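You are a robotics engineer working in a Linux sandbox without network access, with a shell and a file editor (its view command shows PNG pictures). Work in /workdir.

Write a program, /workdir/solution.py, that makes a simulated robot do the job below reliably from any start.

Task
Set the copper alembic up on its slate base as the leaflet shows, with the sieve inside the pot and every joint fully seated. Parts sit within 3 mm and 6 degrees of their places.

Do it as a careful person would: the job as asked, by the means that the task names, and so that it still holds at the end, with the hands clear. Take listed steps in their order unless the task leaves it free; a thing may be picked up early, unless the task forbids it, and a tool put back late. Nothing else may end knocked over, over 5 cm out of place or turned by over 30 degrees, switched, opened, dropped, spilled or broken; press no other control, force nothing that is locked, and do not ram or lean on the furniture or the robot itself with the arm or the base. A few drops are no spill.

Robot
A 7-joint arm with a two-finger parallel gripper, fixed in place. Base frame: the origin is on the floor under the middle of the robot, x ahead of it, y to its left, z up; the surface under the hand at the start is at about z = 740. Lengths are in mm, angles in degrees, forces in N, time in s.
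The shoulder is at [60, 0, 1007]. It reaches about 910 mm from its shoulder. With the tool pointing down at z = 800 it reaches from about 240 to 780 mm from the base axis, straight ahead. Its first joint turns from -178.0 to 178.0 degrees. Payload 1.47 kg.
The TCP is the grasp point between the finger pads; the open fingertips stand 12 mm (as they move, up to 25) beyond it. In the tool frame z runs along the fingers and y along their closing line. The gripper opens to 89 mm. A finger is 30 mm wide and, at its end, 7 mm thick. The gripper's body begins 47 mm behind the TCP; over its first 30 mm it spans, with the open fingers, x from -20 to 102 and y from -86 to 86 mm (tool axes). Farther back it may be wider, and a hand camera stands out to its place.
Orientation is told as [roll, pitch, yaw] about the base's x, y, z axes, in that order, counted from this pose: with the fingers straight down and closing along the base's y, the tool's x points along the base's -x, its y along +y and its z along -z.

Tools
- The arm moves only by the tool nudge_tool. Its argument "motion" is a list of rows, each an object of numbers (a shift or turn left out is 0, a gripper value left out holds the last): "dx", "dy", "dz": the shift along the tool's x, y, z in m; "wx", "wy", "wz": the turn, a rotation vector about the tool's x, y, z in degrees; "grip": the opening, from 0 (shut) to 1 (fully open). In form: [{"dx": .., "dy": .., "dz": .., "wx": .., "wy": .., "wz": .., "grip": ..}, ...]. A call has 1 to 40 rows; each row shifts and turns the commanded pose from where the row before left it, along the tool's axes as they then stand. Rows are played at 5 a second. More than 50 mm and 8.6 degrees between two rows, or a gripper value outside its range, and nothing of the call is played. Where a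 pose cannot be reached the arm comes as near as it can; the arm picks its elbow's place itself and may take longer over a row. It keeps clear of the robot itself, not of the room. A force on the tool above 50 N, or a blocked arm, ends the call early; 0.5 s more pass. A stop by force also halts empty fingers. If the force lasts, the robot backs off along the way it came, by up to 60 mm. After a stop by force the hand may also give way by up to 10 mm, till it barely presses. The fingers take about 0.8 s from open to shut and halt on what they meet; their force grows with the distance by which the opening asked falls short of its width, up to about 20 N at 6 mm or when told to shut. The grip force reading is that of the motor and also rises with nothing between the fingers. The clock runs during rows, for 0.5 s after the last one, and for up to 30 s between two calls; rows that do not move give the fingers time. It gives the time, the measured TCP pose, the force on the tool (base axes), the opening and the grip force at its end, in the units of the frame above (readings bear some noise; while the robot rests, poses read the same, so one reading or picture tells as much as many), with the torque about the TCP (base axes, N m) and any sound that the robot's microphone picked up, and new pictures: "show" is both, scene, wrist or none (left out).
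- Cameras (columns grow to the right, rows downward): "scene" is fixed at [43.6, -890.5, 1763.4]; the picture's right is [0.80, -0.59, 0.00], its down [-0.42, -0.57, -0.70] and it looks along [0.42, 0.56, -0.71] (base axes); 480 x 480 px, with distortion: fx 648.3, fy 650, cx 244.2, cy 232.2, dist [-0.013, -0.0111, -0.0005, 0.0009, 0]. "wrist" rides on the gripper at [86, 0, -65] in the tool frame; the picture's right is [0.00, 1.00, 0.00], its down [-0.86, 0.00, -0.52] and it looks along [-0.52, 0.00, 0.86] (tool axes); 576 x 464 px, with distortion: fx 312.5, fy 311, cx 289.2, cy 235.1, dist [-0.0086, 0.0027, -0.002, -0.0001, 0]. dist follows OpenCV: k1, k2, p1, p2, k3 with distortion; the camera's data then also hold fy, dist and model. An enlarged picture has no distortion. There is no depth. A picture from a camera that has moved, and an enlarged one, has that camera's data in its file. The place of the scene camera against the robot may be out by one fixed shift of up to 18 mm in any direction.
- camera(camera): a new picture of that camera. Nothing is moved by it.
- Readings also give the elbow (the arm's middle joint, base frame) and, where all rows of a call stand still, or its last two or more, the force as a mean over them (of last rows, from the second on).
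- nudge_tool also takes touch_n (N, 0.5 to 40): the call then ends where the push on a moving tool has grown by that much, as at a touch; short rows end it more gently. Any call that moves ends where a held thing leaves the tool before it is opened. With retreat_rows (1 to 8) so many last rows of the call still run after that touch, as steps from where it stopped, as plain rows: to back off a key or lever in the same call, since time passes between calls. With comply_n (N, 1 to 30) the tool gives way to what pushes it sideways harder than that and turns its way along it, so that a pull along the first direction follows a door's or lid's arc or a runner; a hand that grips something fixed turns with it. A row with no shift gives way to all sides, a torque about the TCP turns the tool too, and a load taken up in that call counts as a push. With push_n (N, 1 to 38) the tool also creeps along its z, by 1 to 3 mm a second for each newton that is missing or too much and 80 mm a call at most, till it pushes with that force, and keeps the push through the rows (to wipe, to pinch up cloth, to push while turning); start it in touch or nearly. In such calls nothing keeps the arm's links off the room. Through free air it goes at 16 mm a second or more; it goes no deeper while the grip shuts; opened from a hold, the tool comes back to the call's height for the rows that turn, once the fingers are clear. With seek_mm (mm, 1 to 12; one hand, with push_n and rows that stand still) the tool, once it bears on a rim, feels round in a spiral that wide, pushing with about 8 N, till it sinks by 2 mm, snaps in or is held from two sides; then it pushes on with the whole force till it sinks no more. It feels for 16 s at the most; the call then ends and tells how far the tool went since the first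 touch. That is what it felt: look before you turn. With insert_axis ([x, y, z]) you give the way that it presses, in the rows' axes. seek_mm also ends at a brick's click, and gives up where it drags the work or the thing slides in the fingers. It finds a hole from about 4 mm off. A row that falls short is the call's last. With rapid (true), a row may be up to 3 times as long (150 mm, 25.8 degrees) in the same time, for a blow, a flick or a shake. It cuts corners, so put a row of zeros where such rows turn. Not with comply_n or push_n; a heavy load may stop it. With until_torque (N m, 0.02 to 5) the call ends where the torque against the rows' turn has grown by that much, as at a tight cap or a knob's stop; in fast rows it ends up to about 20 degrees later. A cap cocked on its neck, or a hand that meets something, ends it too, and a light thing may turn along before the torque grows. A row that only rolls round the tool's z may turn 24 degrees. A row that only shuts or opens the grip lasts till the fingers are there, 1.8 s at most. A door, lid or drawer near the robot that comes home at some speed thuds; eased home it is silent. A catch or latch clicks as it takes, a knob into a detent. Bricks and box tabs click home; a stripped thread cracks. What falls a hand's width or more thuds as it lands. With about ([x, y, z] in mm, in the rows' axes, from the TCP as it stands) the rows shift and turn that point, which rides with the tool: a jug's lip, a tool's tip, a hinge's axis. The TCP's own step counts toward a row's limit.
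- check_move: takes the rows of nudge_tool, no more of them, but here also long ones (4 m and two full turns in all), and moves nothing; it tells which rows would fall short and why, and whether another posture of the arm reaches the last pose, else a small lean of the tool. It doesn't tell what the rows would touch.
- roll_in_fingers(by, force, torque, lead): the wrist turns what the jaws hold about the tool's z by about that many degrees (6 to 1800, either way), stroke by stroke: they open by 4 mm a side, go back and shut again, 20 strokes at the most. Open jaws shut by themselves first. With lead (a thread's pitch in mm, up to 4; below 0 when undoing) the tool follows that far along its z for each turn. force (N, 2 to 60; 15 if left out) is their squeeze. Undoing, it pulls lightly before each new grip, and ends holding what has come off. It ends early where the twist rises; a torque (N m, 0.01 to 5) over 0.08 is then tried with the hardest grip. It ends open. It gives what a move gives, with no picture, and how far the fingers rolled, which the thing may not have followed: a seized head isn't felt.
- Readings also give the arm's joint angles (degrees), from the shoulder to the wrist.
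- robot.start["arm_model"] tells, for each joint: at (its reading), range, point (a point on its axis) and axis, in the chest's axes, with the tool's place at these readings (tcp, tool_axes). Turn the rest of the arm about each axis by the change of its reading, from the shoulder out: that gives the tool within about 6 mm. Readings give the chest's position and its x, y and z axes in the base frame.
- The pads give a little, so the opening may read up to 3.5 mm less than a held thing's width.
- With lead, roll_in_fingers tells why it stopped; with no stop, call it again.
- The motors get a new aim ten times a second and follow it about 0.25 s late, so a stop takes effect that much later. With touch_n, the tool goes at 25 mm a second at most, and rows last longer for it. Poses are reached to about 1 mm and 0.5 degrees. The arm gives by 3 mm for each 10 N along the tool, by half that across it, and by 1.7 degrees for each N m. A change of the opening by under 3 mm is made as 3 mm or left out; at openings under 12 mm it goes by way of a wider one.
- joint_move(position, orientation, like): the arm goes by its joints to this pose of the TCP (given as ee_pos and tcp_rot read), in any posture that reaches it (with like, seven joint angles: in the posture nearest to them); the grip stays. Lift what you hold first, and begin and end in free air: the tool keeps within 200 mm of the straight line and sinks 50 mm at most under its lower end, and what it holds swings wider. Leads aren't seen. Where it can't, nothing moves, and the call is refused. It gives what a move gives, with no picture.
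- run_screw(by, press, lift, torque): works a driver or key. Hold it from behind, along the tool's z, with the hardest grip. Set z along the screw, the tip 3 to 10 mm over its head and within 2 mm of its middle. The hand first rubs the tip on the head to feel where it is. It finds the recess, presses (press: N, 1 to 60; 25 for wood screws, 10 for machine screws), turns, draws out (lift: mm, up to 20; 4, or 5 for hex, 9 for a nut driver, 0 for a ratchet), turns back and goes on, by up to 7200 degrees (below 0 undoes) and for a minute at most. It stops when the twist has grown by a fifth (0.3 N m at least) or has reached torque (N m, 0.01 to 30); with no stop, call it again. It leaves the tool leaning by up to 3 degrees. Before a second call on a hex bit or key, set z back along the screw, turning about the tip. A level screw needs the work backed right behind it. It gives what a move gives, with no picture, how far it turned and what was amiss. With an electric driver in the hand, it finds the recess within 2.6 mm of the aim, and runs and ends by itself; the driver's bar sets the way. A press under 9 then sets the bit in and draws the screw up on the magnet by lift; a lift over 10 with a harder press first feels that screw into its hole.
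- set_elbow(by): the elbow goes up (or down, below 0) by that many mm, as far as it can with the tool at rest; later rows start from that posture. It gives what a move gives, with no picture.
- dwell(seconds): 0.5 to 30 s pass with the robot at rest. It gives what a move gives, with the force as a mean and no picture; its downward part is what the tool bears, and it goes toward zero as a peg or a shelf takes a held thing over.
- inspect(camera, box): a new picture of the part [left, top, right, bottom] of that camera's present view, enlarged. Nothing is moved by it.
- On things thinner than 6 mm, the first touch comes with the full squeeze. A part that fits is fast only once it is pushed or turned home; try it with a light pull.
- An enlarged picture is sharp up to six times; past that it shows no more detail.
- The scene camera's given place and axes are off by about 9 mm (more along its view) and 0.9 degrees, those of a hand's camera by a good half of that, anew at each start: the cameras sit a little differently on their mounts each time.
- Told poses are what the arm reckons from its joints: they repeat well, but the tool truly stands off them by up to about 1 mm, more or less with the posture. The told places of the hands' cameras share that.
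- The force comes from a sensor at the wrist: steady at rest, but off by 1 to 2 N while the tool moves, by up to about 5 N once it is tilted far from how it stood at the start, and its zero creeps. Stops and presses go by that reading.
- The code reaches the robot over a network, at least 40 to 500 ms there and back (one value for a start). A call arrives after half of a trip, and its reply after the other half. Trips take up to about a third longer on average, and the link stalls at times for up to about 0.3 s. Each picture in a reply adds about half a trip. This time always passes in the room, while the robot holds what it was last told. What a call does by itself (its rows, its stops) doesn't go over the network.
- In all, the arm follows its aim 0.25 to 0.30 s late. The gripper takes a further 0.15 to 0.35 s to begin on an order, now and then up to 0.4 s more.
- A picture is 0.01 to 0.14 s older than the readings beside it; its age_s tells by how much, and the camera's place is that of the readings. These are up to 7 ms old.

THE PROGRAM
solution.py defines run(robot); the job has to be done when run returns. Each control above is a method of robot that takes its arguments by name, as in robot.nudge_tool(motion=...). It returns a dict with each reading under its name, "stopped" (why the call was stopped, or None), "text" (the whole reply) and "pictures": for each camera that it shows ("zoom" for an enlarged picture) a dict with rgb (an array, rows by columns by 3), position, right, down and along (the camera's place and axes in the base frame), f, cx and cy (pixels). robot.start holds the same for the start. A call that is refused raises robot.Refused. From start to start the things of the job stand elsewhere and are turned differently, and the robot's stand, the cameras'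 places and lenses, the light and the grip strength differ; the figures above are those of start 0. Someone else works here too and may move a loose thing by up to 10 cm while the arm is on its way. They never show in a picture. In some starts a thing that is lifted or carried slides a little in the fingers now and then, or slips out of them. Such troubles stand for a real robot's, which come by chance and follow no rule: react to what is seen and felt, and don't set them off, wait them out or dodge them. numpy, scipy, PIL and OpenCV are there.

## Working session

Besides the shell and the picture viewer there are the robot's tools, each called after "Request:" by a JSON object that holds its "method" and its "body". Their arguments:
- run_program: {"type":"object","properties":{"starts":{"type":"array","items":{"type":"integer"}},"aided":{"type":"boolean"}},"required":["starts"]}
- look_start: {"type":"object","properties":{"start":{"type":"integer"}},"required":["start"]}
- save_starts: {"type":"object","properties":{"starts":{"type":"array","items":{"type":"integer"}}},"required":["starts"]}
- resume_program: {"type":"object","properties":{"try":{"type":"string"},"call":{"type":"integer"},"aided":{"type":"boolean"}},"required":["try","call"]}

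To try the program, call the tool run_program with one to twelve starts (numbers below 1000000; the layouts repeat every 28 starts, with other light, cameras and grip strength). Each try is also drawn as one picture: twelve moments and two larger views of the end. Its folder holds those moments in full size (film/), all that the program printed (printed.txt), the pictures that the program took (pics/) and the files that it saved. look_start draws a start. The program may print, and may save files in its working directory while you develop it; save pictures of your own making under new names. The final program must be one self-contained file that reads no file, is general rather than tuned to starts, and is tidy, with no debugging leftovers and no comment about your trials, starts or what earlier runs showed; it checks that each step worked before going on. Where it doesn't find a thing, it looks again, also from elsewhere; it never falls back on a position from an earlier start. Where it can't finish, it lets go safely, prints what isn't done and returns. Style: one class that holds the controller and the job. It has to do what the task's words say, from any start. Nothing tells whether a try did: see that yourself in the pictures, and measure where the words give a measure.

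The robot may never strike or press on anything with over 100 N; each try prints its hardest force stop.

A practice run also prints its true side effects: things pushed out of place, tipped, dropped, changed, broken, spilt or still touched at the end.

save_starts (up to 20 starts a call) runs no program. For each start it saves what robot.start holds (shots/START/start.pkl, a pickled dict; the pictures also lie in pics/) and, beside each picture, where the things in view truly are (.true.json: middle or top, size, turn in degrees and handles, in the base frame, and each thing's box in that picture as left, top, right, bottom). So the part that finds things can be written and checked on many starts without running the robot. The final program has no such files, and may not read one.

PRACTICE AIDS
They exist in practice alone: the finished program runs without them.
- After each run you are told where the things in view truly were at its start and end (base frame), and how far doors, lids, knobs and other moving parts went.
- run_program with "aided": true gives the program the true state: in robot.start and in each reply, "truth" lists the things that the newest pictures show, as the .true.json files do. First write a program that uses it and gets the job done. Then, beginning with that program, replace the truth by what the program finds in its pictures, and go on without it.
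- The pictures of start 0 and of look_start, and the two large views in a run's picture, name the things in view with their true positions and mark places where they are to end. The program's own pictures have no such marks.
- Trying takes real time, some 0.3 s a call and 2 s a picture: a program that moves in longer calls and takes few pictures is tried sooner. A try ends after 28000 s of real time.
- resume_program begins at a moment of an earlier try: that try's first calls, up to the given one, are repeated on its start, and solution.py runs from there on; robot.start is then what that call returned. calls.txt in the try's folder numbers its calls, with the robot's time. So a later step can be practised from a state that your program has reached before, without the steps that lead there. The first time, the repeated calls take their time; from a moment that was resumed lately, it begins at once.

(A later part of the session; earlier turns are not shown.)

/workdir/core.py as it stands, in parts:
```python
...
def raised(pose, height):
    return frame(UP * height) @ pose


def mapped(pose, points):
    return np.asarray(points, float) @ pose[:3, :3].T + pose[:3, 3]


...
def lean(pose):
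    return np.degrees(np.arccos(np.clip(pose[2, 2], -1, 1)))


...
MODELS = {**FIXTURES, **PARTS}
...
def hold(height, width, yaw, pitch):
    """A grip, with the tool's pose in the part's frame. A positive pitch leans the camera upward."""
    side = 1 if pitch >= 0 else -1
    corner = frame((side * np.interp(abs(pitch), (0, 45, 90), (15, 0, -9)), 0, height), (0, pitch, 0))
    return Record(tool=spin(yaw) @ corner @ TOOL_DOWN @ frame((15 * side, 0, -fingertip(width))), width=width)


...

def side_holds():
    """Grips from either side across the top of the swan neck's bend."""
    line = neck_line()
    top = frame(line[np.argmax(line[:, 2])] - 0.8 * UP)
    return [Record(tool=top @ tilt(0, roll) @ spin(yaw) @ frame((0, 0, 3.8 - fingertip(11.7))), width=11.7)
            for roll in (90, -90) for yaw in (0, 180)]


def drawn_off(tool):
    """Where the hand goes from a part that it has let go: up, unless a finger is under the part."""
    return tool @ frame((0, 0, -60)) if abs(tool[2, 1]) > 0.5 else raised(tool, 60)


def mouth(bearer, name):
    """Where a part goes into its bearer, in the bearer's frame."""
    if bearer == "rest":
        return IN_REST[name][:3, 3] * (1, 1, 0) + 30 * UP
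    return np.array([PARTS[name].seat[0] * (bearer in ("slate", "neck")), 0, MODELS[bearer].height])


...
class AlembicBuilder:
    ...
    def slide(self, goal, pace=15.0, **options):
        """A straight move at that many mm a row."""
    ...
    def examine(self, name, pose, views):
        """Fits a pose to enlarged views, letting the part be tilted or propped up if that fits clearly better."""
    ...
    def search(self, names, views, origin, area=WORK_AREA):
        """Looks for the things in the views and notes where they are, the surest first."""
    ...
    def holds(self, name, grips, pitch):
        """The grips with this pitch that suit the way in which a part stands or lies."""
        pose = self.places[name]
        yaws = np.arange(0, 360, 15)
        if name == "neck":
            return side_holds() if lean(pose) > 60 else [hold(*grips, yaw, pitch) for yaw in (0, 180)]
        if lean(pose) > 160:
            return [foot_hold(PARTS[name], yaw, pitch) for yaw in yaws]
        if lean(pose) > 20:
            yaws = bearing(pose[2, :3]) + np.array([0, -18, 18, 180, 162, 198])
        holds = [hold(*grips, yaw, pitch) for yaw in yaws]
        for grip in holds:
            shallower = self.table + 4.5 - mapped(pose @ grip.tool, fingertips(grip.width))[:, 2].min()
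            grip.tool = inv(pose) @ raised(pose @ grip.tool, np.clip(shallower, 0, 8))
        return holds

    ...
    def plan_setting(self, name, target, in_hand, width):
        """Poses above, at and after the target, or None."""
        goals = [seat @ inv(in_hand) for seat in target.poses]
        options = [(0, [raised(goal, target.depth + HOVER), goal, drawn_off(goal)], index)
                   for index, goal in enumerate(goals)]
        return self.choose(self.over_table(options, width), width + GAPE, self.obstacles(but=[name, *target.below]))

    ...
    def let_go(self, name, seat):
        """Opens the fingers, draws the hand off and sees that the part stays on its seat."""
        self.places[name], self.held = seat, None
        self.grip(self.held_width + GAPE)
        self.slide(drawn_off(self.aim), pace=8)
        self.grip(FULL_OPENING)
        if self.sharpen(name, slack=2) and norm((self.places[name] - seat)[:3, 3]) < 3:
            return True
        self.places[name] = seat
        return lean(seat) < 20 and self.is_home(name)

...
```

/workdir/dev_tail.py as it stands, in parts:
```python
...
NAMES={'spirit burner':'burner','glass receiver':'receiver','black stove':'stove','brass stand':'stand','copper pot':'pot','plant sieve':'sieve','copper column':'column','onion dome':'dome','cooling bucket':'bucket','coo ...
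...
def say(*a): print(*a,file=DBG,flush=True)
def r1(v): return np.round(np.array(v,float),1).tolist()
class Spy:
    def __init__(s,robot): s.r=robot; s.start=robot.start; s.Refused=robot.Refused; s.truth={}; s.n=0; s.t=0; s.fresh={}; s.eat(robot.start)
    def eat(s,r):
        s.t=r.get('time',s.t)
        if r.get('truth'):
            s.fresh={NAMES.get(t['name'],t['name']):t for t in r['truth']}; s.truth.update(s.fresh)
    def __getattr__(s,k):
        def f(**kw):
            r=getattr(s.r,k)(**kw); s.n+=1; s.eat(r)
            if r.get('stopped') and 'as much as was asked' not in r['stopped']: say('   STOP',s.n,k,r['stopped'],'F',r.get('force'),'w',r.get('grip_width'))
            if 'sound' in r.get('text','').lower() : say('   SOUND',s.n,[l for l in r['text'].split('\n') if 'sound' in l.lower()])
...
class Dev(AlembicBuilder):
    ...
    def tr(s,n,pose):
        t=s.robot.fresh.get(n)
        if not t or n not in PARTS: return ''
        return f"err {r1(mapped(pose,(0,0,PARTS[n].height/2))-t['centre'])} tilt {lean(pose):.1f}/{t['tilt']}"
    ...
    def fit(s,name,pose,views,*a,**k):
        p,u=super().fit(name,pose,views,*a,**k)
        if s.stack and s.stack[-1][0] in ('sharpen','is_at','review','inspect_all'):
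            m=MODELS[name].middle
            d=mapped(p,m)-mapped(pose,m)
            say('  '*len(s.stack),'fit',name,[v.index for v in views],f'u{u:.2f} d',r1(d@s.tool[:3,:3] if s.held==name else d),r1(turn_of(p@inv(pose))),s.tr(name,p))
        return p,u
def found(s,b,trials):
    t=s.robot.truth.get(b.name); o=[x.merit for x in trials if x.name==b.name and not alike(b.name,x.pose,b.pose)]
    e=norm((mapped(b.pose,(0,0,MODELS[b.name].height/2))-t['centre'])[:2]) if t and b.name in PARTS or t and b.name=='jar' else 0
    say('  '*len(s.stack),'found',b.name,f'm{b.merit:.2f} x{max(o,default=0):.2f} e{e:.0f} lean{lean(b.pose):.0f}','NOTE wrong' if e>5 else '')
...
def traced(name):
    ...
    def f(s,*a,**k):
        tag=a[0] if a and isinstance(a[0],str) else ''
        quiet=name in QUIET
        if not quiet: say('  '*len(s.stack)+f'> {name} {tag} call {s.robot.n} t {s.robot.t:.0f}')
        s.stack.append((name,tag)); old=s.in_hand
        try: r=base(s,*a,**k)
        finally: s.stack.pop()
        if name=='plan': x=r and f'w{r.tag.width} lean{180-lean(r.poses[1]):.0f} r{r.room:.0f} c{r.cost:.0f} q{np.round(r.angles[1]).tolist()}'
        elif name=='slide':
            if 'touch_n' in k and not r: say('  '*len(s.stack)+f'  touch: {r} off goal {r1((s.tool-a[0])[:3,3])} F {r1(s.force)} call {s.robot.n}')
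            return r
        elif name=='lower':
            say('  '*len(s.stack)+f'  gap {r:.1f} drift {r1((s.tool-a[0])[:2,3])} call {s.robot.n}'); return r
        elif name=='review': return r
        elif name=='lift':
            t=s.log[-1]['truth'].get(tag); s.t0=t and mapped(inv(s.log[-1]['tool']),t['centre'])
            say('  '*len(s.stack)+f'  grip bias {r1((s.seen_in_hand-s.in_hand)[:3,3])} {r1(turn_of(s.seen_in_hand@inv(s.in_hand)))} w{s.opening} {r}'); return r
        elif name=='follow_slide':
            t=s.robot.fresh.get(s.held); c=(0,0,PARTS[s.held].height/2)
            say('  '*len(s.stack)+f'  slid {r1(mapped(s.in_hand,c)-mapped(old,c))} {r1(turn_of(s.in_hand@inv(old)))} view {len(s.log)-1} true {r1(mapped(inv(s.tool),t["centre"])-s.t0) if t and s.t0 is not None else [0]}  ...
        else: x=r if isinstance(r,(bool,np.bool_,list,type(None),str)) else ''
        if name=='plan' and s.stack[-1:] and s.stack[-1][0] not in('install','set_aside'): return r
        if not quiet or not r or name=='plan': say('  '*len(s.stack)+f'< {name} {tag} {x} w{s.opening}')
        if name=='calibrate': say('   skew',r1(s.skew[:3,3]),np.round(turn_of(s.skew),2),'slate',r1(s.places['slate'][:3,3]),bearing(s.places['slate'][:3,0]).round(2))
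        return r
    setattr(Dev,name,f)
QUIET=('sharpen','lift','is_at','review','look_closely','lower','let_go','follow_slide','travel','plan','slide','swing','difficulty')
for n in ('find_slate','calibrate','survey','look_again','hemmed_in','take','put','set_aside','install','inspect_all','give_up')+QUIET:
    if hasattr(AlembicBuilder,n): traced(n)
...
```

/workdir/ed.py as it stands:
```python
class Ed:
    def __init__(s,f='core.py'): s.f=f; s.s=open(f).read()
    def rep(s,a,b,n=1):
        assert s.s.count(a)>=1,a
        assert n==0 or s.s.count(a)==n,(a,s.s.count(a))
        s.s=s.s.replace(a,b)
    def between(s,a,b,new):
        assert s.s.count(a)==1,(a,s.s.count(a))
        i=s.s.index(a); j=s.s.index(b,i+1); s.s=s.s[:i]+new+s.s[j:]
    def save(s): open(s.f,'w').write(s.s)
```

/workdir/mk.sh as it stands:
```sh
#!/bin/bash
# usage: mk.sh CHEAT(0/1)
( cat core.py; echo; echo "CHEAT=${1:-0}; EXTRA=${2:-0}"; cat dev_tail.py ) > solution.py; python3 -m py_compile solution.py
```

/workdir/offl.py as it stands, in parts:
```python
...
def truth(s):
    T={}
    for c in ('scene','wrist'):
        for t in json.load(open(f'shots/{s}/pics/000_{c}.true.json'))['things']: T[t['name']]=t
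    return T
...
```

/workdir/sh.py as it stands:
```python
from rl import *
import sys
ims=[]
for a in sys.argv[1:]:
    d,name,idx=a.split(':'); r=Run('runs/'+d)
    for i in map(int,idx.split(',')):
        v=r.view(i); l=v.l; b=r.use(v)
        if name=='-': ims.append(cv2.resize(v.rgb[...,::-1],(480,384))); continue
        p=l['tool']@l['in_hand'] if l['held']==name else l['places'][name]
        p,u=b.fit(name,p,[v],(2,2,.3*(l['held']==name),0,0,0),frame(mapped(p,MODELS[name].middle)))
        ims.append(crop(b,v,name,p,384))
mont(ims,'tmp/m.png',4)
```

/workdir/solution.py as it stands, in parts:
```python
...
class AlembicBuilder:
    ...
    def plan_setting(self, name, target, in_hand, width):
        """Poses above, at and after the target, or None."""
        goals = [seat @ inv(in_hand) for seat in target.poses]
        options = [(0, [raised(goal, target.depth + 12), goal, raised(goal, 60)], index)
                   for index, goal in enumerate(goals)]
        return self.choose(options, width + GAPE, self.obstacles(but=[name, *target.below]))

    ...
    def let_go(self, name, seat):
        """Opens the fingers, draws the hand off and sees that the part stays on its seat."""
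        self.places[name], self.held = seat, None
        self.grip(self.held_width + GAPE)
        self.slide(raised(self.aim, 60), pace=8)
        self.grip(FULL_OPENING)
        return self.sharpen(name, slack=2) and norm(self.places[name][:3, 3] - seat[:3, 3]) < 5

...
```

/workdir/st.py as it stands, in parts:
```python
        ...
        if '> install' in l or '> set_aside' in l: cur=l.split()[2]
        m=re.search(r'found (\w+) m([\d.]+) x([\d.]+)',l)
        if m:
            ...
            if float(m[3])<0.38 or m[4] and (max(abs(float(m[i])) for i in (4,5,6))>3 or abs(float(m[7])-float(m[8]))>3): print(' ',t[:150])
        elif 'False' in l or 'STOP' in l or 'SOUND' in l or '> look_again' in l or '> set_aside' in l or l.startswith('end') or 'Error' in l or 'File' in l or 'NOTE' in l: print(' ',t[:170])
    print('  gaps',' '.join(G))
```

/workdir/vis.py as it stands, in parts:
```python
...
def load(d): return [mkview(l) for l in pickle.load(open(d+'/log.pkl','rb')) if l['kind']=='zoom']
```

```bash
cd /workdir && cp core.py tmp/core_side.py && python3 - <<'E'
from ed import Ed
e=Ed(); rep,between=e.rep,e.between
between('def side_holds():','def mouth(bearer, name):','')
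rep("goal, drawn_off(goal)], index)","goal, raised(goal, 60)], index)")
rep("self.slide(drawn_off(self.aim), pace=8)","self.slide(raised(self.aim, 60), pace=8)")
rep("return side_holds() if lean(pose) > 60 else [hold(*grips, yaw, pitch) for yaw in (0, 180)]","return [hold(*grips, yaw, pitch) for yaw in (0, 180)]")
e.save()
e=Ed('dev_tail.py'); rep=e.rep
rep("('sharpen','is_at','review','inspect_all')","('sharpen','is_at','review')")
rep("'install','inspect_all','give_up')","'install','recover','set_down','make_room','check_towers','settle_doubt')")
rep("QUIET=('sharpen',","QUIET=('is_home','insert','sight_bearers','sharpen',")
rep("        elif name=='review': return r\n","""        elif name=='review': return r
        elif name=='settle_doubt':
            b=a[0]; say('  '*len(s.stack)+f'  doubt {b.name} -> m{b.merit:.2f} c{b.colour:.2f} lean{lean(b.pose):.0f} '+s.tr(b.name,b.pose)); return r
""")
rep("def found(s,b,trials):","""    def examine(s,name,pose,views):
        p,u=super().examine(name,pose,views); m=MODELS[name].middle
        if s.stack[-1][0]=='is_home': say('  '*len(s.stack),'home',name,[v.index for v in views],f'u{u:.2f} d',r1(mapped(p,m)-mapped(pose,m)),s.tr(name,p))
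        return p,u
def found(s,b,trials):""")
rep("""            s.fresh={NAMES.get(t['name'],t['name']):t for t in r['truth']}; s.truth.update(s.fresh)
""","""            s.fresh={NAMES.get(t['name'],t['name']):t for t in r['truth']}
            for n,t in s.fresh.items():
                if n in s.truth and n!=s.mine and norm(np.subtract(t['centre'],s.truth[n]['centre']))>3: say('   NOTE moved',n,'call',s.n,s.truth[n]['centre'],'->',t['centre'],'tilt',t.get('tilt'))
            s.truth.update(s.fresh)
""")
rep("s.fresh={}; s.eat","s.fresh={}; s.mine=None; s.eat")
rep("        s.stack.append((name,tag)); old=s.in_hand\n","        s.stack.append((name,tag)); old=s.in_hand\n        if name=='lift': s.robot.mine=tag\n        if name in('take','recover'): s.robot.mine=s.held\n")
rep("        else: x=r if","        elif name=='recover': return r\n        else: x=r if")
e.save()
e=Ed('st.py'); rep=e.rep
rep("'> look_again' in l","'> recover' in l or 'doubt ' in l and '>' not in t[:2] or t.startswith('home')")
rep("        m=re.search(r'found","        if 'look_closely bucket False' in l: continue\n        m=re.search(r'found")
e.save()
E
./mk.sh
```

```text
(no output)
```

Request:
{"method": "run_program", "body": {"starts": [0,6,9,11,12,13,15,17], "aided": true}}

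```text
start 0: the program ran to its end; ended at 1280 s after 645 calls; force stops 0; side effects: none; picture: runs/015_start0/film.png
truly, at the start (base frame, mm): spirit burner middle [546.0, 139.0, 758.0], turned 98.0 degrees; glass receiver middle [436.0, -246.0, 760.0], turned -80.0 degrees; black stove middle [470.0, -88.0, 766.0], turned 48.0 degrees; brass stand middle [709.0, 190.0, 773.0], turned -179.0 degrees; copper pot middle [476.0, 32.0, 774.0], turned 13.0 degrees; plant sieve middle [474.0, -182.0, 756.0], turned -2.0 degrees; copper column middle [610.0, 46.0, 763.0], turned -31.0 degrees; onion dome middle [711.0, 38.0, 769.0], turned 137.0 degrees; cooling bucket middle [479.0, -516.0, 776.0], turned -83.0 degrees; cooling coil middle [475.0, -460.0, 763.0], turned 43.0 degrees; swan neck middle [665.0, -440.0, 803.0], turned -90.0 degrees; dial thermometer middle [710.0, -502.0, 757.0], turned -35.0 degrees; blue capped bottle middle [470.0, 274.0, 777.0], turned -90.0 degrees; pink capped bottle middle [534.0, 274.0, 777.0], turned -90.0 degrees; orange capped bottle middle [470.0, 337.0, 777.0], turned -90.0 degrees; slate alembic base middle [610.0, -190.0, 751.0], turned -90.0 degrees
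truly, at the end (base frame, mm): spirit burner middle [611.0, -125.0, 772.0], turned 67.0 degrees; glass receiver middle [610.0, -255.0, 774.0], turned -64.0 degrees; black stove middle [610.0, -125.0, 780.0], turned 48.0 degrees; brass stand middle [610.0, -256.0, 787.0], turned 137.0 degrees; copper pot middle [611.0, -126.0, 833.0], turned -2.0 degrees; copper column middle [611.0, -126.0, 880.0], turned -60.0 degrees; onion dome middle [611.0, -126.0, 922.0], turned 131.0 degrees; cooling bucket middle [610.0, -256.0, 849.0], turned -52.0 degrees; cooling coil middle [610.0, -256.0, 853.0], turned -24.0 degrees; swan neck middle [610.0, -191.0, 941.0], turned -90.0 degrees; dial thermometer middle [611.0, -126.0, 982.0], turned -5.0 degrees; slate alembic base middle [610.0, -190.0, 751.0], turned -90.0 degrees; alembic leaflet middle [884.0, -175.0, 873.0], turned -94.0 degrees
The alembic is set up.

start 6: the program did not end by itself; ended at 128 s after 77 calls; force stops 0; side effects: none; picture: runs/015_start6/film.png
truly, at the start (base frame, mm): spirit burner middle [397.0, 430.0, 758.0], turned 33.0 degrees; glass receiver middle [610.0, -48.0, 760.0], turned -121.0 degrees; black stove middle [320.0, 305.0, 766.0], turned -60.0 degrees; brass stand middle [279.0, 448.0, 773.0], turned -1.0 degrees; copper pot middle [276.0, 661.0, 774.0], turned -151.0 degrees; plant sieve middle [520.0, 437.0, 756.0], turned -164.0 degrees; copper column middle [648.0, 342.0, 763.0], turned 46.0 degrees; onion dome middle [188.0, 487.0, 769.0], turned 118.0 degrees; cooling bucket middle [663.0, 1.0, 776.0], turned -61.0 degrees; cooling coil middle [531.0, 34.0, 763.0], turned -3.0 degrees; swan neck middle [711.0, 159.0, 803.0], turned -45.0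 degrees; dial thermometer middle [681.0, 272.0, 757.0], turned -87.0 degrees; slate alembic base middle [495.0, 297.0, 751.0], turned -45.0 degrees
truly, at the end (base frame, mm): spirit burner middle [397.0, 430.0, 758.0], turned 33.0 degrees; glass receiver middle [610.0, -48.0, 760.0], turned -121.0 degrees; black stove middle [320.0, 305.0, 766.0], turned -60.0 degrees; brass stand middle [279.0, 448.0, 773.0], turned -1.0 degrees; copper pot middle [276.0, 661.0, 774.0], turned -151.0 degrees; plant sieve middle [520.0, 437.0, 756.0], turned -164.0 degrees; copper column middle [648.0, 342.0, 763.0], turned 46.0 degrees; onion dome middle [188.0, 487.0, 769.0], turned 118.0 degrees; cooling bucket middle [663.0, 1.0, 776.0], turned -61.0 degrees; cooling coil middle [531.0, 34.0, 763.0], turned -3.0 degrees; swan neck middle [711.0, 159.0, 803.0], turned -45.0 degrees; dial thermometer middle [681.0, 272.0, 757.0], turned -87.0 degrees; slate alembic base middle [495.0, 297.0, 751.0], turned -45.0 degrees; alembic leaflet middle [720.0, 506.0, 873.0], turned -47.0 degrees

start 9: the program ran to its end; ended at 1170 s after 573 calls; force stops 0; side effects: none; picture: runs/015_start9/film.png
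truly, at the start (base frame, mm): spirit burner middle [13.0, 582.0, 758.0], turned -93.0 degrees; glass receiver middle [437.0, 125.0, 760.0], turned -80.0 degrees; black stove middle [239.0, 298.0, 766.0], turned 126.0 degrees; brass stand middle [111.0, 629.0, 773.0], turned -159.0 degrees; copper pot middle [139.0, 517.0, 774.0], turned -37.0 degrees; plant sieve middle [527.0, 99.0, 756.0], turned 49.0 degrees; copper column middle [371.0, 505.0, 763.0], turned -148.0 degrees; onion dome middle [327.0, 590.0, 769.0], turned -135.0 degrees; cooling bucket middle [328.0, 221.0, 776.0], turned -56.0 degrees; cooling coil middle [589.0, 318.0, 763.0], turned -156.0 degrees; swan neck middle [569.0, 230.0, 803.0], turned -45.0 degrees; dial thermometer middle [649.0, 232.0, 757.0], turned 168.0 degrees; blue capped bottle middle [-74.0, 597.0, 777.0], turned -45.0 degrees; pink capped bottle middle [-28.0, 642.0, 777.0], turned -45.0 degrees; orange capped bottle middle [-118.0, 641.0, 777.0], turned -45.0 degrees; black capped bottle middle [-73.0, 687.0, 777.0], turned -45.0 degrees
truly, at the end (base frame, mm): spirit burner middle [308.0, 414.0, 772.0], turned -124.0 degrees; glass receiver middle [400.0, 322.0, 774.0], turned -51.0 degrees; black stove middle [308.0, 414.0, 780.0], turned 125.0 degrees; brass stand middle [399.0, 323.0, 787.0], turned 155.0 degrees; copper pot middle [308.0, 415.0, 833.0], turned -66.0 degrees; copper column middle [308.0, 415.0, 880.0], turned -148.0 degrees; onion dome middle [309.0, 415.0, 922.0], turned -151.0 degrees; cooling bucket middle [399.0, 323.0, 849.0], turned -56.0 degrees; cooling coil middle [399.0, 323.0, 853.0], turned -157.0 degrees; swan neck middle [354.0, 369.0, 941.0], turned -46.0 degrees; dial thermometer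 middle [309.0, 416.0, 982.0], turned -147.0 degrees; slate alembic base middle [353.0, 368.0, 751.0], turned -45.0 degrees; alembic leaflet middle [557.0, 617.0, 873.0], turned -51.0 degrees
The alembic is set up.

start 11: the program ran to its end; ended at 1062 s after 513 calls; force stops 0; side effects: none; picture: runs/015_start11/film.png
truly, at the start (base frame, mm): spirit burner middle [318.0, 410.0, 758.0], turned 77.0 degrees; glass receiver middle [635.0, 275.0, 760.0], turned 43.0 degrees; black stove middle [346.0, 227.0, 766.0], turned -136.0 degrees; brass stand middle [203.0, 452.0, 773.0], turned -90.0 degrees; copper pot middle [272.0, 329.0, 774.0], turned -43.0 degrees; plant sieve middle [674.0, -60.0, 756.0], turned -74.0 degrees; copper column middle [561.0, 332.0, 763.0], turned 9.0 degrees; onion dome middle [473.0, 415.0, 769.0], turned 102.0 degrees; cooling bucket middle [788.0, 104.0, 776.0], turned 64.0 degrees; cooling coil middle [565.0, -85.0, 763.0], turned 17.0 degrees; swan neck middle [711.0, 88.0, 803.0], turned -45.0 degrees; dial thermometer middle [516.0, 8.0, 757.0], turned -38.0 degrees; slate alembic base middle [495.0, 226.0, 751.0], turned -45.0 degrees; alembic leaflet middle [715.0, 452.0, 873.0], turned -38.0 degrees
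truly, at the end (base frame, mm): spirit burner middle [450.0, 273.0, 772.0], turned 47.0 degrees; glass receiver middle [542.0, 181.0, 774.0], turned 26.0 degrees; black stove middle [449.0, 273.0, 780.0], turned -136.0 degrees; brass stand middle [541.0, 181.0, 787.0], turned -150.0 degrees; copper pot middle [449.0, 273.0, 833.0], turned -58.0 degrees; copper column middle [450.0, 274.0, 880.0], turned 10.0 degrees; onion dome middle [450.0, 274.0, 922.0], turned 88.0 degrees; cooling bucket middle [542.0, 181.0, 849.0], turned 78.0 degrees; cooling coil middle [542.0, 182.0, 853.0], turned -149.0 degrees; swan neck middle [496.0, 228.0, 941.0], turned -45.0 degrees; dial thermometer middle [451.0, 275.0, 982.0], turned -8.0 degrees; slate alembic base middle [495.0, 226.0, 751.0], turned -45.0 degrees; alembic leaflet middle [715.0, 452.0, 873.0], turned -38.0 degrees
The alembic is set up.

start 12: the program did not end by itself; ended at 133 s after 78 calls; force stops 0; side effects: none; picture: runs/015_start12/film.png
truly, at the start (base frame, mm): spirit burner middle [192.0, 668.0, 758.0], turned 142.0 degrees; glass receiver middle [557.0, 415.0, 760.0], turned -175.0 degrees; black stove middle [355.0, 280.0, 766.0], turned -38.0 degrees; brass stand middle [136.0, 602.0, 773.0], turned -105.0 degrees; copper pot middle [92.0, 471.0, 774.0], turned -166.0 degrees; plant sieve middle [216.0, 426.0, 756.0], turned 63.0 degrees; copper column middle [244.0, 346.0, 763.0], turned -59.0 degrees; onion dome middle [276.0, 614.0, 769.0], turned 44.0 degrees; cooling bucket middle [531.0, 80.0, 776.0], turned 87.0 degrees; cooling coil middle [397.0, 210.0, 763.0], turned 118.0 degrees; swan neck middle [605.0, 265.0, 803.0], turned -45.0 degrees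; dial thermometer middle [486.0, 498.0, 757.0], turned 78.0 degrees; slate alembic base middle [389.0, 403.0, 751.0], turned -45.0 degrees; blue capped bottle middle [-38.0, 632.0, 777.0], turned -45.0 degrees; pink capped bottle middle [7.0, 677.0, 777.0], turned -45.0 degrees
truly, at the end (base frame, mm): spirit burner middle [192.0, 668.0, 758.0], turned 142.0 degrees; glass receiver middle [557.0, 415.0, 760.0], turned -175.0 degrees; black stove middle [355.0, 280.0, 766.0], turned -38.0 degrees; brass stand middle [136.0, 602.0, 773.0], turned -105.0 degrees; copper pot middle [92.0, 471.0, 774.0], turned -166.0 degrees; plant sieve middle [216.0, 426.0, 756.0], turned 63.0 degrees; copper column middle [244.0, 346.0, 763.0], turned -59.0 degrees; onion dome middle [276.0, 614.0, 769.0], turned 44.0 degrees; cooling bucket middle [531.0, 80.0, 776.0], turned 87.0 degrees; cooling coil middle [397.0, 210.0, 763.0], turned 118.0 degrees; swan neck middle [605.0, 265.0, 803.0], turned -45.0 degrees; dial thermometer middle [486.0, 498.0, 757.0], turned 78.0 degrees; slate alembic base middle [389.0, 403.0, 751.0], turned -45.0 degrees; alembic leaflet middle [558.0, 670.0, 873.0], turned -35.0 degrees

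start 13: the program ran to its end; ended at 1348 s after 688 calls; force stops 0; side effects: none; picture: runs/015_start13/film.png
truly, at the start (base frame, mm): spirit burner middle [267.0, 580.0, 758.0], turned 105.0 degrees; glass receiver middle [506.0, 96.0, 760.0], turned -105.0 degrees; black stove middle [247.0, 346.0, 766.0], turned -22.0 degrees; brass stand middle [190.0, 550.0, 773.0], turned 118.0 degrees; copper pot middle [159.0, 403.0, 774.0], turned 131.0 degrees; plant sieve middle [591.0, 348.0, 756.0], turned 62.0 degrees; copper column middle [200.0, 735.0, 763.0], turned 96.0 degrees; onion dome middle [386.0, 632.0, 769.0], turned -174.0 degrees; cooling bucket middle [683.0, 302.0, 776.0], turned -148.0 degrees; cooling coil middle [503.0, 212.0, 763.0], turned -18.0 degrees; swan neck middle [640.0, 230.0, 803.0], turned -45.0 degrees; dial thermometer middle [415.0, 187.0, 757.0], turned 136.0 degrees; slate alembic base middle [424.0, 368.0, 751.0], turned -45.0 degrees; blue capped bottle middle [-3.0, 597.0, 777.0], turned -45.0 degrees; pink capped bottle middle [42.0, 642.0, 777.0], turned -45.0 degrees; orange capped bottle middle [-48.0, 641.0, 777.0], turned -45.0 degrees
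truly, at the end (base frame, mm): spirit burner middle [378.0, 414.0, 772.0], turned 89.0 degrees; glass receiver middle [470.0, 322.0, 774.0], turned -84.0 degrees; black stove middle [378.0, 414.0, 780.0], turned -37.0 degrees; brass stand middle [471.0, 322.0, 787.0], turned 73.0 degrees; copper pot middle [378.0, 415.0, 833.0], turned 101.0 degrees; copper column middle [378.0, 415.0, 880.0], turned 108.0 degrees; onion dome middle [379.0, 415.0, 922.0], turned 171.0 degrees; cooling bucket middle [470.0, 322.0, 849.0], turned -138.0 degrees; cooling coil middle [470.0, 323.0, 853.0], turned -156.0 degrees; swan neck middle [425.0, 369.0, 941.0], turned -45.0 degrees; dial thermometer middle [379.0, 416.0, 982.0], turned 165.0 degrees; slate alembic base middle [424.0, 368.0, 751.0], turned -45.0 degrees; alembic leaflet middle [686.0, 532.0, 873.0], turned -45.0 degrees
The alembic is set up.

start 15: the program ran to its end; ended at 994 s after 530 calls; force stops 0; side effects: none; picture: runs/015_start15/film.png
truly, at the start (base frame, mm): spirit burner middle [43.0, 505.0, 758.0], turned -46.0 degrees; glass receiver middle [693.0, 350.0, 760.0], turned -51.0 degrees; black stove middle [140.0, 441.0, 766.0], turned -129.0 degrees; brass stand middle [159.0, 764.0, 773.0], turned 99.0 degrees; copper pot middle [160.0, 581.0, 774.0], turned -111.0 degrees; plant sieve middle [428.0, 159.0, 756.0], turned 37.0 degrees; copper column middle [224.0, 505.0, 763.0], turned 119.0 degrees; onion dome middle [318.0, 615.0, 769.0], turned -61.0 degrees; cooling bucket middle [503.0, 102.0, 776.0], turned 144.0 degrees; cooling coil middle [290.0, 326.0, 763.0], turned -127.0 degrees; swan neck middle [605.0, 265.0, 803.0], turned -45.0 degrees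; dial thermometer middle [525.0, 442.0, 757.0], turned -5.0 degrees; blue capped bottle middle [-38.0, 632.0, 777.0], turned -45.0 degrees; orange capped bottle middle [-83.0, 677.0, 777.0], turned -45.0 degrees; white capped bottle middle [-127.0, 721.0, 777.0], turned -45.0 degrees; pink capped bottle middle [7.0, 677.0, 777.0], turned -45.0 degrees
truly, at the end (base frame, mm): spirit burner middle [343.0, 449.0, 772.0], turned -83.0 degrees; glass receiver middle [435.0, 358.0, 774.0], turned -35.0 degrees; black stove middle [343.0, 450.0, 780.0], turned -160.0 degrees; brass stand middle [434.0, 358.0, 787.0], turned 42.0 degrees; copper pot middle [343.0, 450.0, 833.0], turned -140.0 degrees; copper column middle [343.0, 451.0, 880.0], turned 104.0 degrees; onion dome middle [344.0, 451.0, 922.0], turned -75.0 degrees; cooling bucket middle [434.0, 358.0, 849.0], turned 174.0 degrees; cooling coil middle [434.0, 358.0, 853.0], turned -145.0 degrees; swan neck middle [389.0, 405.0, 941.0], turned -46.0 degrees; dial thermometer middle [344.0, 452.0, 982.0], turned 10.0 degrees; slate alembic base middle [389.0, 403.0, 751.0], turned -45.0 degrees; alembic leaflet middle [568.0, 626.0, 873.0], turned -45.0 degrees
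The alembic is set up.

start 17: the program ran to its end; ended at 1135 s after 570 calls; force stops 0; side effects: none; picture: runs/015_start17/film.png
truly, at the start (base frame, mm): spirit burner middle [235.0, 458.0, 758.0], turned 22.0 degrees; glass receiver middle [563.0, 139.0, 760.0], turned 163.0 degrees; black stove middle [249.0, 601.0, 766.0], turned -178.0 degrees; brass stand middle [358.0, 474.0, 773.0], turned 163.0 degrees; copper pot middle [280.0, 389.0, 774.0], turned -45.0 degrees; plant sieve middle [393.0, 324.0, 756.0], turned -50.0 degrees; copper column middle [420.0, 534.0, 763.0], turned 162.0 degrees; onion dome middle [345.0, 655.0, 769.0], turned 27.0 degrees; cooling bucket middle [635.0, 90.0, 776.0], turned -160.0 degrees; cooling coil middle [512.0, 200.0, 763.0], turned -26.0 degrees; swan neck middle [746.0, 195.0, 803.0], turned -45.0 degrees; dial thermometer middle [611.0, -4.0, 757.0], turned 126.0 degrees; blue capped bottle middle [103.0, 561.0, 777.0], turned -45.0 degrees; orange capped bottle middle [59.0, 606.0, 777.0], turned -45.0 degrees; pink capped bottle middle [148.0, 607.0, 777.0], turned -45.0 degrees; white capped bottle middle [14.0, 651.0, 777.0], turned -45.0 degrees
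truly, at the end (base frame, mm): spirit burner middle [484.0, 379.0, 772.0], turned -8.0 degrees; glass receiver middle [576.0, 286.0, 774.0], turned 177.0 degrees; black stove middle [484.0, 379.0, 780.0], turned 152.0 degrees; brass stand middle [577.0, 287.0, 787.0], turned 132.0 degrees; copper pot middle [485.0, 379.0, 833.0], turned -61.0 degrees; copper column middle [484.0, 379.0, 880.0], turned 147.0 degrees; onion dome middle [484.0, 379.0, 922.0], turned -3.0 degrees; cooling bucket middle [577.0, 287.0, 849.0], turned -145.0 degrees; cooling coil middle [577.0, 287.0, 853.0], turned -156.0 degrees; swan neck middle [530.0, 333.0, 941.0], turned -45.0 degrees; dial thermometer middle [484.0, 379.0, 982.0], turned 170.0 degrees; slate alembic base middle [530.0, 332.0, 751.0], turned -45.0 degrees; alembic leaflet middle [691.0, 603.0, 873.0], turned -37.0 degrees
The alembic is set up.
```

```bash
cd /workdir && python3 st.py runs/015_*
```

```text
== runs/015_start0
  doubt coil -> m0.42 c0.72 lean90 err [0.0, -0.4, 0.5] tilt 90.0/90
  doubt sieve -> m0.30 c0.49 lean0 err [0.3, -1.4, -0.0] tilt 0.0/0
  coil slid [-0.6, 0.0, 0.0] [0.0, 0.0, 0.0] view 89 true [-2.0, -0.2, 0.4] err [-0.6, -0.7, -1.2] tilt 0.2/1
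  fit coil [90] u0.33 d [1.4, 0.9, 0.0] [0.0, 0.0, 0.0] err [1.3, 1.1, 0.0] tilt 0.0/0
  NOTE moved column call 385 [610.0, 46.0, 763.0] -> [639.0, 111.0, 763.0] tilt 0
  NOTE moved column call 386 [639.0, 111.0, 763.0] -> [649.0, 134.0, 763.0] tilt 0
  fit column [92] u0.03 d [-0.0, 0.0, 0.0] [0.0, -0.0, 0.0] err [-39.0, -87.9, 0.0] tilt 0.0/0
  < is_at column False w62.6
  < take column False w62.6
  > recover column call 387 t 746
  home sieve [93, 94] u0.48 d [0.7, -1.4, 0.6] err [0.4, -2.0, 0.6] tilt 1.4/0
  home coil [95, 96] u0.47 d [-1.2, -1.8, -0.0] err [0.1, -0.7, -0.0] tilt 0.0/0
  doubt column -> m0.45 c0.77 lean0 err [0.5, -1.1, -0.0] tilt 0.0/0
  found column m0.45 x0.00 e1 lean0
  STOP 482 nudge_tool stopped in row 8: the held thing left the tool; the commanded pose is now the measured one F [-0.6, 0.4, 0.5] w 0.0
  < travel  False w0.0
  < look_closely column False w0.0
  < sight_bearers dome False w0.0
  < put dome False w0.0
  > recover dome call 482 t 937
  NOTE moved dome call 483 [709.0, 40.0, 774.0] -> [709.0, 40.0, 769.0] tilt 0
  home column [116, 117] u0.45 d [-0.2, -0.5, 0.0] err [-0.1, -1.6, 0.3] tilt 0.0/0
  home coil [118, 119] u0.48 d [-1.5, -1.6, -0.0] err [-0.2, -0.5, -0.0] tilt 0.0/0
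  doubt dome -> m0.41 c0.75 lean0 err [0.0, -1.5, -0.0] tilt 0.0/0
  found dome m0.41 x0.00 e1 lean0
  thermometer slid [-2.0, 0.0, 1.8] [0.0, 0.0, -0.0] view 147 true [-0.8, 0.3, 0.0] err [-0.4, 0.8, -2.1] tilt 0.0/0
  thermometer gap -2.6 drift [-0.0, -0.3] call 627
  home thermometer [151, 152] u0.46 d [1.3, -0.5, -0.0] err [-0.1, -1.2, 0.3] tilt 0.0/0
  home neck [153, 154] u0.46 d [0.9, -0.4, -0.0] err [0.4, -0.5, 0.8] tilt 0.0/0
  end calls 645 t 1280.1 cpu 126.30132510499999
  gaps rec0.1 bur0.1 sto-0.8 sta0.4 pot-0.5 buc0.4 sie-0.2 coi-0.8 col-0.1 dom-0.5 nec-1.8 the-2.6
== runs/015_start11
  NOTE moved stepped side panel call 63 [152.0, 689.0, 830.0] -> [103.0, 739.0, 830.0] tilt 0
  NOTE moved stepped side panel call 66 [103.0, 739.0, 830.0] -> [152.0, 689.0, 830.0] tilt 0
  neck gap -2.4 drift [0.1, 0.3] call 458
  home thermometer [120, 121] u0.57 d [-0.2, 0.3, -0.0] err [0.5, -0.3, 0.3] tilt 0.0/0
  home neck [122, 123] u0.56 d [-0.0, 0.1, -0.0] err [0.6, 0.4, 0.8] tilt 0.0/0
  end calls 513 t 1061.8 cpu 97.564714504
  gaps rec-0.1 bur0.3 sto0.2 sta0.6 pot-0.1 buc-0.2 sie0.3 coi1.5 col-0.4 dom0.6 nec-2.4 the0.0
== runs/015_start12
  < swing  False w88.8
  < travel  False w88.8
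  gaps 
== runs/015_start13
  < swing  False w88.8
  < travel  False w88.8
  STOP 277 nudge_tool stopped in row 4: the held thing left the tool; the commanded pose is now the measured one F [-0.2, -0.3, 0.0] w 0.0
  < travel  False w0.0
  < look_closely stand False w0.0
  < sight_bearers bucket False w0.0
  < put bucket False w0.0
  > recover bucket call 277 t 482
  home pot [68, 69] u0.50 d [0.2, 0.1, 0.0] err [-0.4, 0.3, 0.3] tilt 0.0/0
  home stand [70, 71] u0.66 d [0.4, 0.1, 0.6] err [-0.4, 0.5, 0.6] tilt 0.1/0
  doubt bucket -> m0.47 c0.74 lean0 err [-0.2, 0.6, 0.0] tilt 0.0/0
  found bucket m0.47 x0.07 e1 lean0
  NOTE moved stepped side panel call 430 [81.0, 831.0, 830.0] -> [32.0, 880.0, 830.0] tilt 0
  NOTE moved stepped side panel call 437 [32.0, 880.0, 830.0] -> [81.0, 831.0, 830.0] tilt 0
  NOTE moved stepped side panel call 440 [81.0, 831.0, 830.0] -> [32.0, 880.0, 830.0] tilt 0
  NOTE moved stepped side panel call 442 [32.0, 880.0, 830.0] -> [81.0, 831.0, 830.0] tilt 0
  STOP 443 nudge_tool stopped in row 6: the held thing left the tool; the commanded pose is now the measured one F [-0.3, -0.5, -1.1] w 0.0
  < travel  False w0.0
  < look_closely pot False w0.0
  < sight_bearers column False w0.0
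  < put column False w0.0
  > recover column call 443 t 835
  home sieve [106, 107] u0.61 d [-0.5, 0.7, 0.9] err [0.0, 0.8, 0.9] tilt 0.3/0
  home coil [108, 109] u0.46 d [-0.6, 0.5, 0.0] err [0.3, 0.2, 0.0] tilt 0.0/0
  NOTE moved stepped side panel call 469 [81.0, 831.0, 830.0] -> [32.0, 880.0, 830.0] tilt 0
  NOTE moved stepped side panel call 472 [32.0, 880.0, 830.0] -> [81.0, 831.0, 830.0] tilt 0
  doubt column -> m0.44 c0.74 lean0 err [-0.1, 1.4, 0.0] tilt 0.0/0
  found column m0.44 x0.00 e1 lean0
  NOTE moved stepped side panel call 486 [81.0, 831.0, 830.0] -> [32.0, 880.0, 830.0] tilt 0
  NOTE moved column call 491 [231.0, 712.0, 763.0] -> [204.0, 622.0, 763.0] tilt 0
  NOTE moved stepped side panel call 491 [32.0, 880.0, 830.0] -> [81.0, 831.0, 830.0] tilt 0
  fit column [117] u0.01 d [-0.0, -0.0, -0.0] [0.0, -0.0, 0.0] err [26.8, 90.6, -0.0] tilt 0.0/0
  < is_at column False w62.8
  < take column False w62.8
  > recover column call 493 t 950
  NOTE moved stepped side panel call 494 [81.0, 831.0, 830.0] -> [32.0, 880.0, 830.0] tilt 0
  home sieve [118, 119] u0.61 d [-0.5, 0.6, 0.7] err [0.1, 0.8, 0.7] tilt 0.3/0
  home coil [120, 121] u0.55 d [-0.7, 0.5, 0.0] err [0.2, 0.2, 0.0] tilt 0.0/0
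  NOTE moved stepped side panel call 514 [32.0, 880.0, 830.0] -> [81.0, 831.0, 830.0] tilt 0
  NOTE moved stepped side panel call 520 [81.0, 831.0, 830.0] -> [32.0, 880.0, 830.0] tilt 0
  NOTE moved stepped side panel call 523 [32.0, 880.0, 830.0] -> [81.0, 831.0, 830.0] tilt 0
  doubt column -> m0.43 c0.70 lean0 err [-0.4, 0.5, 0.0] tilt 0.0/0
  found column m0.43 x0.00 e1 lean0
  fit column [141] u0.35 d [-0.4, 0.5, 0.0] [0.0, 0.0, -0.0] err [-0.1, 1.3, 0.3] tilt 0.0/0
  neck gap -2.2 drift [-0.6, -0.0] call 633
  home thermometer [161, 162] u0.60 d [-0.4, 0.1, 0.0] err [-0.5, 0.4, 0.3] tilt 0.0/0
  home neck [163, 164] u0.51 d [-0.0, 0.4, -0.0] err [-0.5, 1.2, 0.8] tilt 0.0/0
  end calls 687 t 1347.3 cpu 143.333441749
  gaps rec-0.4 bur-0.1 sto0.2 sta0.4 pot-0.1 buc-0.4 sie-0.1 coi0.5 col-0.5 dom-0.5 nec-2.2 the-0.4
== runs/015_start15
  < swing  False w88.8
  < travel  False w88.8
  receiver gap 5.3 drift [0.6, 0.6] call 142
  < insert  False w29.6
  neck slid [-0.0, -0.0, 0.0] [0.0, 0.0, 0.0] view 112 true [-1.9, 0.4, 1.9] err [-2.1, 1.5, 0.4] tilt 0.0/4
  neck gap -0.1 drift [-0.3, 1.6] call 474
  home thermometer [122, 123] u0.57 d [-0.6, 0.1, 0.0] err [-0.7, 0.1, 0.3] tilt 0.0/0
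  home neck [124, 125] u0.52 d [-0.2, 0.3, -0.0] err [-0.2, 0.5, 0.8] tilt 0.0/0
  end calls 529 t 993.5 cpu 116.376157562
  gaps bur0.0 rec5.3 rec0.4 sto0.1 sta-0.3 buc-0.7 pot-0.1 sie0.0 coi0.8 col-0.1 dom0.3 nec-0.1 the-0.5
== runs/015_start17
  NOTE moved pot call 82 [280.0, 389.0, 774.0] -> [338.0, 349.0, 774.0] tilt 0
  fit pot [56] u0.02 d [1.4, -0.3, 0.0] [0.0, 0.0, 0.0] err [-57.3, 39.0, 0.0] tilt 0.0/0
  < sharpen pot False w88.7
  < take pot False w88.7
  > recover pot call 235 t 441
  home stove [57, 58] u0.69 d [-0.3, 0.2, 0.6] err [-0.1, -0.8, 0.6] tilt 0.1/0
  home stand [59, 60] u0.75 d [-0.6, -0.2, 0.6] err [-0.3, -0.9, 0.6] tilt 0.1/0
  doubt pot -> m0.43 c0.76 lean0 err [-0.1, -0.4, 0.0] tilt 0.0/0
  found pot m0.43 x0.26 e0 lean0
  sieve gap -0.1 drift [1.4, 0.2] call 368
  neck gap -2.2 drift [-0.0, 0.7] call 515
  home thermometer [131, 132] u0.61 d [-0.4, 0.2, 0.0] err [-0.9, 0.3, 0.3] tilt 0.0/0
  home neck [133, 134] u0.61 d [-0.2, -0.1, -0.0] err [-0.4, -0.0, 0.8] tilt 0.0/0
  end calls 570 t 1134.5 cpu 109.742736787
  gaps bur0.2 rec-0.4 sta0.7 sto0.5 buc-0.7 pot-0.1 sie-0.1 coi1.2 col-0.2 dom-0.3 nec-2.2 the-0.7
== runs/015_start6
  < swing  False w89.0
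  < travel  False w89.0
  gaps 
== runs/015_start9
  NOTE moved burner call 126 [13.0, 582.0, 758.0] -> [8.0, 583.0, 759.0] tilt 0
  < is_at burner False w47.9
  < take burner False w47.9
  > recover burner call 130 t 241
  home receiver [34, 35] u0.56 d [0.2, -0.4, 0.0] err [0.2, 1.1, 0.0] tilt 0.0/0
  doubt burner -> m0.33 c0.62 lean0 err [0.2, 0.4, -1.0] tilt 0.0/0
  found burner m0.33 x0.00 e0 lean0
  home thermometer [130, 131] u0.50 d [-0.2, -0.3, 0.0] err [-0.1, 0.7, 0.3] tilt 0.0/0
  home neck [132, 133] u0.55 d [0.4, -0.0, -0.0] err [0.6, 1.2, 0.8] tilt 0.0/0
  end calls 573 t 1169.2 cpu 129.4805518
  gaps rec0.5 bur0.0 sto0.5 sta0.9 buc0.4 pot0.1 sie0.5 coi1.1 col-0.2 dom-1.1 nec-1.0 the-0.5
```

```bash
cd /workdir && for s in 6 12; do ls runs/015_start$s; cat runs/015_start$s/printed.txt | tail; tail -5 runs/015_start$s/dbg.txt; tail -3 runs/015_start$s/calls.txt | cut -c1-200; done; free -g; cat /sys/fs/cgroup/memory.max /sys/fs/cgroup/memory.events 2>/dev/null; grep -B6 -A12 "NOTE moved burner" runs/015_start9/dbg.txt | cut -c1-170
```

```text
calls.txt
dbg.txt
film
film.png
pics
printed.txt
solution.py
   skew [-2.1, 3.5, -2.8] [0.27 0.66 0.25] slate [494.5, 296.6, 740.0] -45.02
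< find_slate  True w89.0
> survey  call 32 t 60
   found leaflet m0.57 x0.00 e0 lean0 
   found rest m0.31 x0.10 e0 lean0 
74 126.3 s nudge_tool
75 127.8 s nudge_tool
76 127.9 s inspect
calls.txt
dbg.txt
film
film.png
pics
printed.txt
solution.py
   skew [4.1, -0.9, -0.9] [-0.17  0.35 -0.09] slate [389.4, 402.7, 740.0] -45.01
< find_slate  True w88.8
> survey  call 32 t 61
   found leaflet m0.63 x0.00 e0 lean0 
   found rest m0.39 x0.00 e0 lean0 
75 131.2 s nudge_tool
76 132.6 s nudge_tool
77 132.7 s inspect
               total        used        free      shared  buff/cache   available
Mem:               3           0           3           0           0           3
Swap:              0           0           0
  < put receiver True w88.9
< install receiver None w88.9
> install burner call 118 t 213
  < plan burner w34 lean36 r28 c20 q[76.0, 31.0, 15.0, 131.0, -13.0, -16.0, -6.0] w88.9
  > take burner call 118 t 213
       fit burner [32] u0.59 d [-0.7, -0.3, 0.0] [0.0, 0.0, -0.0] err [-1.3, 0.6, -1.0] tilt 0.0/0
   NOTE moved burner call 126 [13.0, 582.0, 758.0] -> [8.0, 583.0, 759.0] tilt 0
       fit burner [33] u0.64 d [-5.1, 0.6, -0.2] [0.0, -0.2, 0.0] err [-0.4, 0.2, -1.2] tilt 0.2/0
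    < is_at burner False w47.9
  < take burner False w47.9
  > recover burner call 130 t 241
    > check_towers  call 133 t 250
         home receiver [34, 35] u0.56 d [0.2, -0.4, 0.0] err [0.2, 1.1, 0.0] tilt 0.0/0
    < check_towers  None w88.9
    > look_again  call 141 t 273
         fit stand [36, 37, 38, 39] u0.57 d [0.4, -0.1, 0.0] [0.0, 0.0, -0.0] err [0.1, 0.0, 0.0] tilt 0.0/0
         fit pot [36, 37] u0.58 d [0.6, -0.5, 0.0] [0.0, 0.0, -0.0] err [0.3, 0.7, 0.0] tilt 0.0/0
      > settle_doubt  call 154 t 297
        doubt burner -> m0.33 c0.62 lean0 err [0.2, 0.4, -1.0] tilt 0.0/0
```

```bash
cd /workdir && dmesg 2>/dev/null | tail -3; grep "NOTE moved burner" runs/015_start9/dbg.txt; grep -A1 "take burner call" runs/015_start9/dbg.txt | tail -1;  sed -n 1,34p runs/015_start12/calls.txt | tr '\n' ';'; grep -c joint_move runs/015*/calls.txt; python3 - <<'E'
import pickle,numpy as np
L=pickle.load(open('runs/015_start9/log.pkl','rb'))['log']
print([(l['call'],l['truth']['burner']['centre']) for l in L[30:46] if 'burner' in l['truth']])
E
```

```text
   NOTE moved burner call 126 [13.0, 582.0, 758.0] -> [8.0, 583.0, 759.0] tilt 0
       fit burner [42] u0.58 d [-0.2, -0.0, 0.0] [0.0, 0.0, -0.0] err [0.1, 0.4, -1.0] tilt 0.0/0
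1 2.8 s joint_move;2 5.1 s nudge_tool;3 6.5 s nudge_tool;4 6.7 s inspect;5 10.4 s nudge_tool;6 11.6 s joint_move;7 13.1 s nudge_tool;8 13.2 s inspect;9 15.5 s nudge_tool;10 17.0 s nudge_tool;11 17.1 s inspect;12 21.0 s nudge_tool;13 22.5 s nudge_tool;14 22.6 s inspect;15 26.3 s nudge_tool;16 27.8 s nudge_tool;17 27.9 s inspect;18 36.6 s nudge_tool;19 38.5 s nudge_tool;20 42.5 s nudge_tool;21 43.9 s joint_move;22 45.3 s nudge_tool;23 45.4 s inspect;24 49.0 s nudge_tool;25 50.4 s nudge_tool;26 50.5 s inspect;27 53.9 s nudge_tool;28 55.3 s nudge_tool;29 55.5 s inspect;30 59.6 s nudge_tool;31 61.1 s nudge_tool;32 61.2 s inspect;33 69.8 s nudge_tool;34 71.0 s joint_move;runs/015_start0/calls.txt:24
runs/015_start11/calls.txt:8
runs/015_start12/calls.txt:6
runs/015_start13/calls.txt:30
runs/015_start15/calls.txt:17
runs/015_start17/calls.txt:19
runs/015_start6/calls.txt:5
runs/015_start9/calls.txt:22
[(109, [13.0, 582.0, 758.0]), (118, [13.0, 582.0, 758.0]), (125, [13.0, 582.0, 758.0]), (130, [7.0, 583.0, 758.0]), (137, [7.0, 583.0, 758.0]), (141, [7.0, 583.0, 758.0]), (145, [7.0, 583.0, 758.0]), (148, [7.0, 583.0, 758.0]), (151, [7.0, 583.0, 758.0]), (154, [7.0, 583.0, 758.0]), (158, [7.0, 583.0, 758.0]), (162, [7.0, 583.0, 758.0]), (169, [7.0, 583.0, 758.0]), (175, [7.0, 583.0, 758.0]), (177, [7.0, 583.0, 758.0]), (180, [8.0, 583.0, 759.0])]
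```

```bash
cd /workdir && sed -n 118,131p runs/015_start9/calls.txt | tr '\n' ';'; grep -n -A7 "take burner call" runs/015_start9/dbg.txt | tail -9 | cut -c1-160; python3 - <<'E'
import pickle,numpy as np
from core import *
L=pickle.load(open('runs/015_start9/log.pkl','rb'))['log']
for i in (32,33,42,43,44): l=L[i]; print(i,l['call'],l['stack'][-1],l['opening'],np.round(l['tool'][:3,3]),np.round(l['tool'][:3,2],2),l['truth']['burner']['centre'])
E
OMP_NUM_THREADS=1 python3 sh.py 015_start9:-:32,33,43,44
```

```text
118 213.2 s inspect;119 220.5 s nudge_tool;120 222.3 s dwell;121 224.8 s nudge_tool;122 230.1 s nudge_tool;123 232.2 s nudge_tool;124 234.1 s nudge_tool;125 234.4 s inspect;126 236.4 s nudge_tool;127 237.7 s dwell;128 239.4 s nudge_tool;129 241.1 s nudge_tool;130 241.5 s inspect;131 245.9 s nudge_tool;--
65:  > take burner call 162 t 322
66-       fit burner [42] u0.58 d [-0.2, -0.0, 0.0] [0.0, 0.0, -0.0] err [0.1, 0.4, -1.0] tilt 0.0/0
67-       fit burner [43] u0.61 d [-0.9, 0.8, -0.7] [1.5, 0.9, -0.0] err [-0.8, 1.2, -1.7] tilt 1.7/0
68-       fit burner [44] u0.56 d [-0.6, 0.3, -0.5] [1.1, 0.7, 0.0] err [-0.5, 0.7, -1.5] tilt 1.3/0
69-      grip bias [-0.4, -0.3, 0.5] [0.0, -1.1, -0.0] w33.1 True
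70-  < take burner True w33.1
71-  > put burner call 181 t 374
72-      slid [0.0, 0.0, 0.0] [0.0, -0.0, -0.0] view 46 true [-0.2, 0.1, 0.9] err [-0.6, 0.2, -1.2] tilt 0.0/0
32 125 ('sharpen', 'burner') 88.9 [-13. 554. 788.] [-0.15  0.57 -0.81] [13.0, 582.0, 758.0]
33 130 ('is_at', 'burner') 47.9 [ 20. 544. 822.] [-0.15  0.57 -0.81] [7.0, 583.0, 758.0]
42 169 ('sharpen', 'burner') 88.9 [-15. 622. 889.] [-0.11  0.18 -0.98] [7.0, 583.0, 758.0]
43 175 ('is_at', 'burner') 47.9 [ 14. 572. 831.] [-0.1   0.18 -0.98] [7.0, 583.0, 758.0]
44 177 ('is_at', 'burner') 47.9 [  8. 582. 778.] [-0.11  0.18 -0.98] [7.0, 583.0, 758.0]
```

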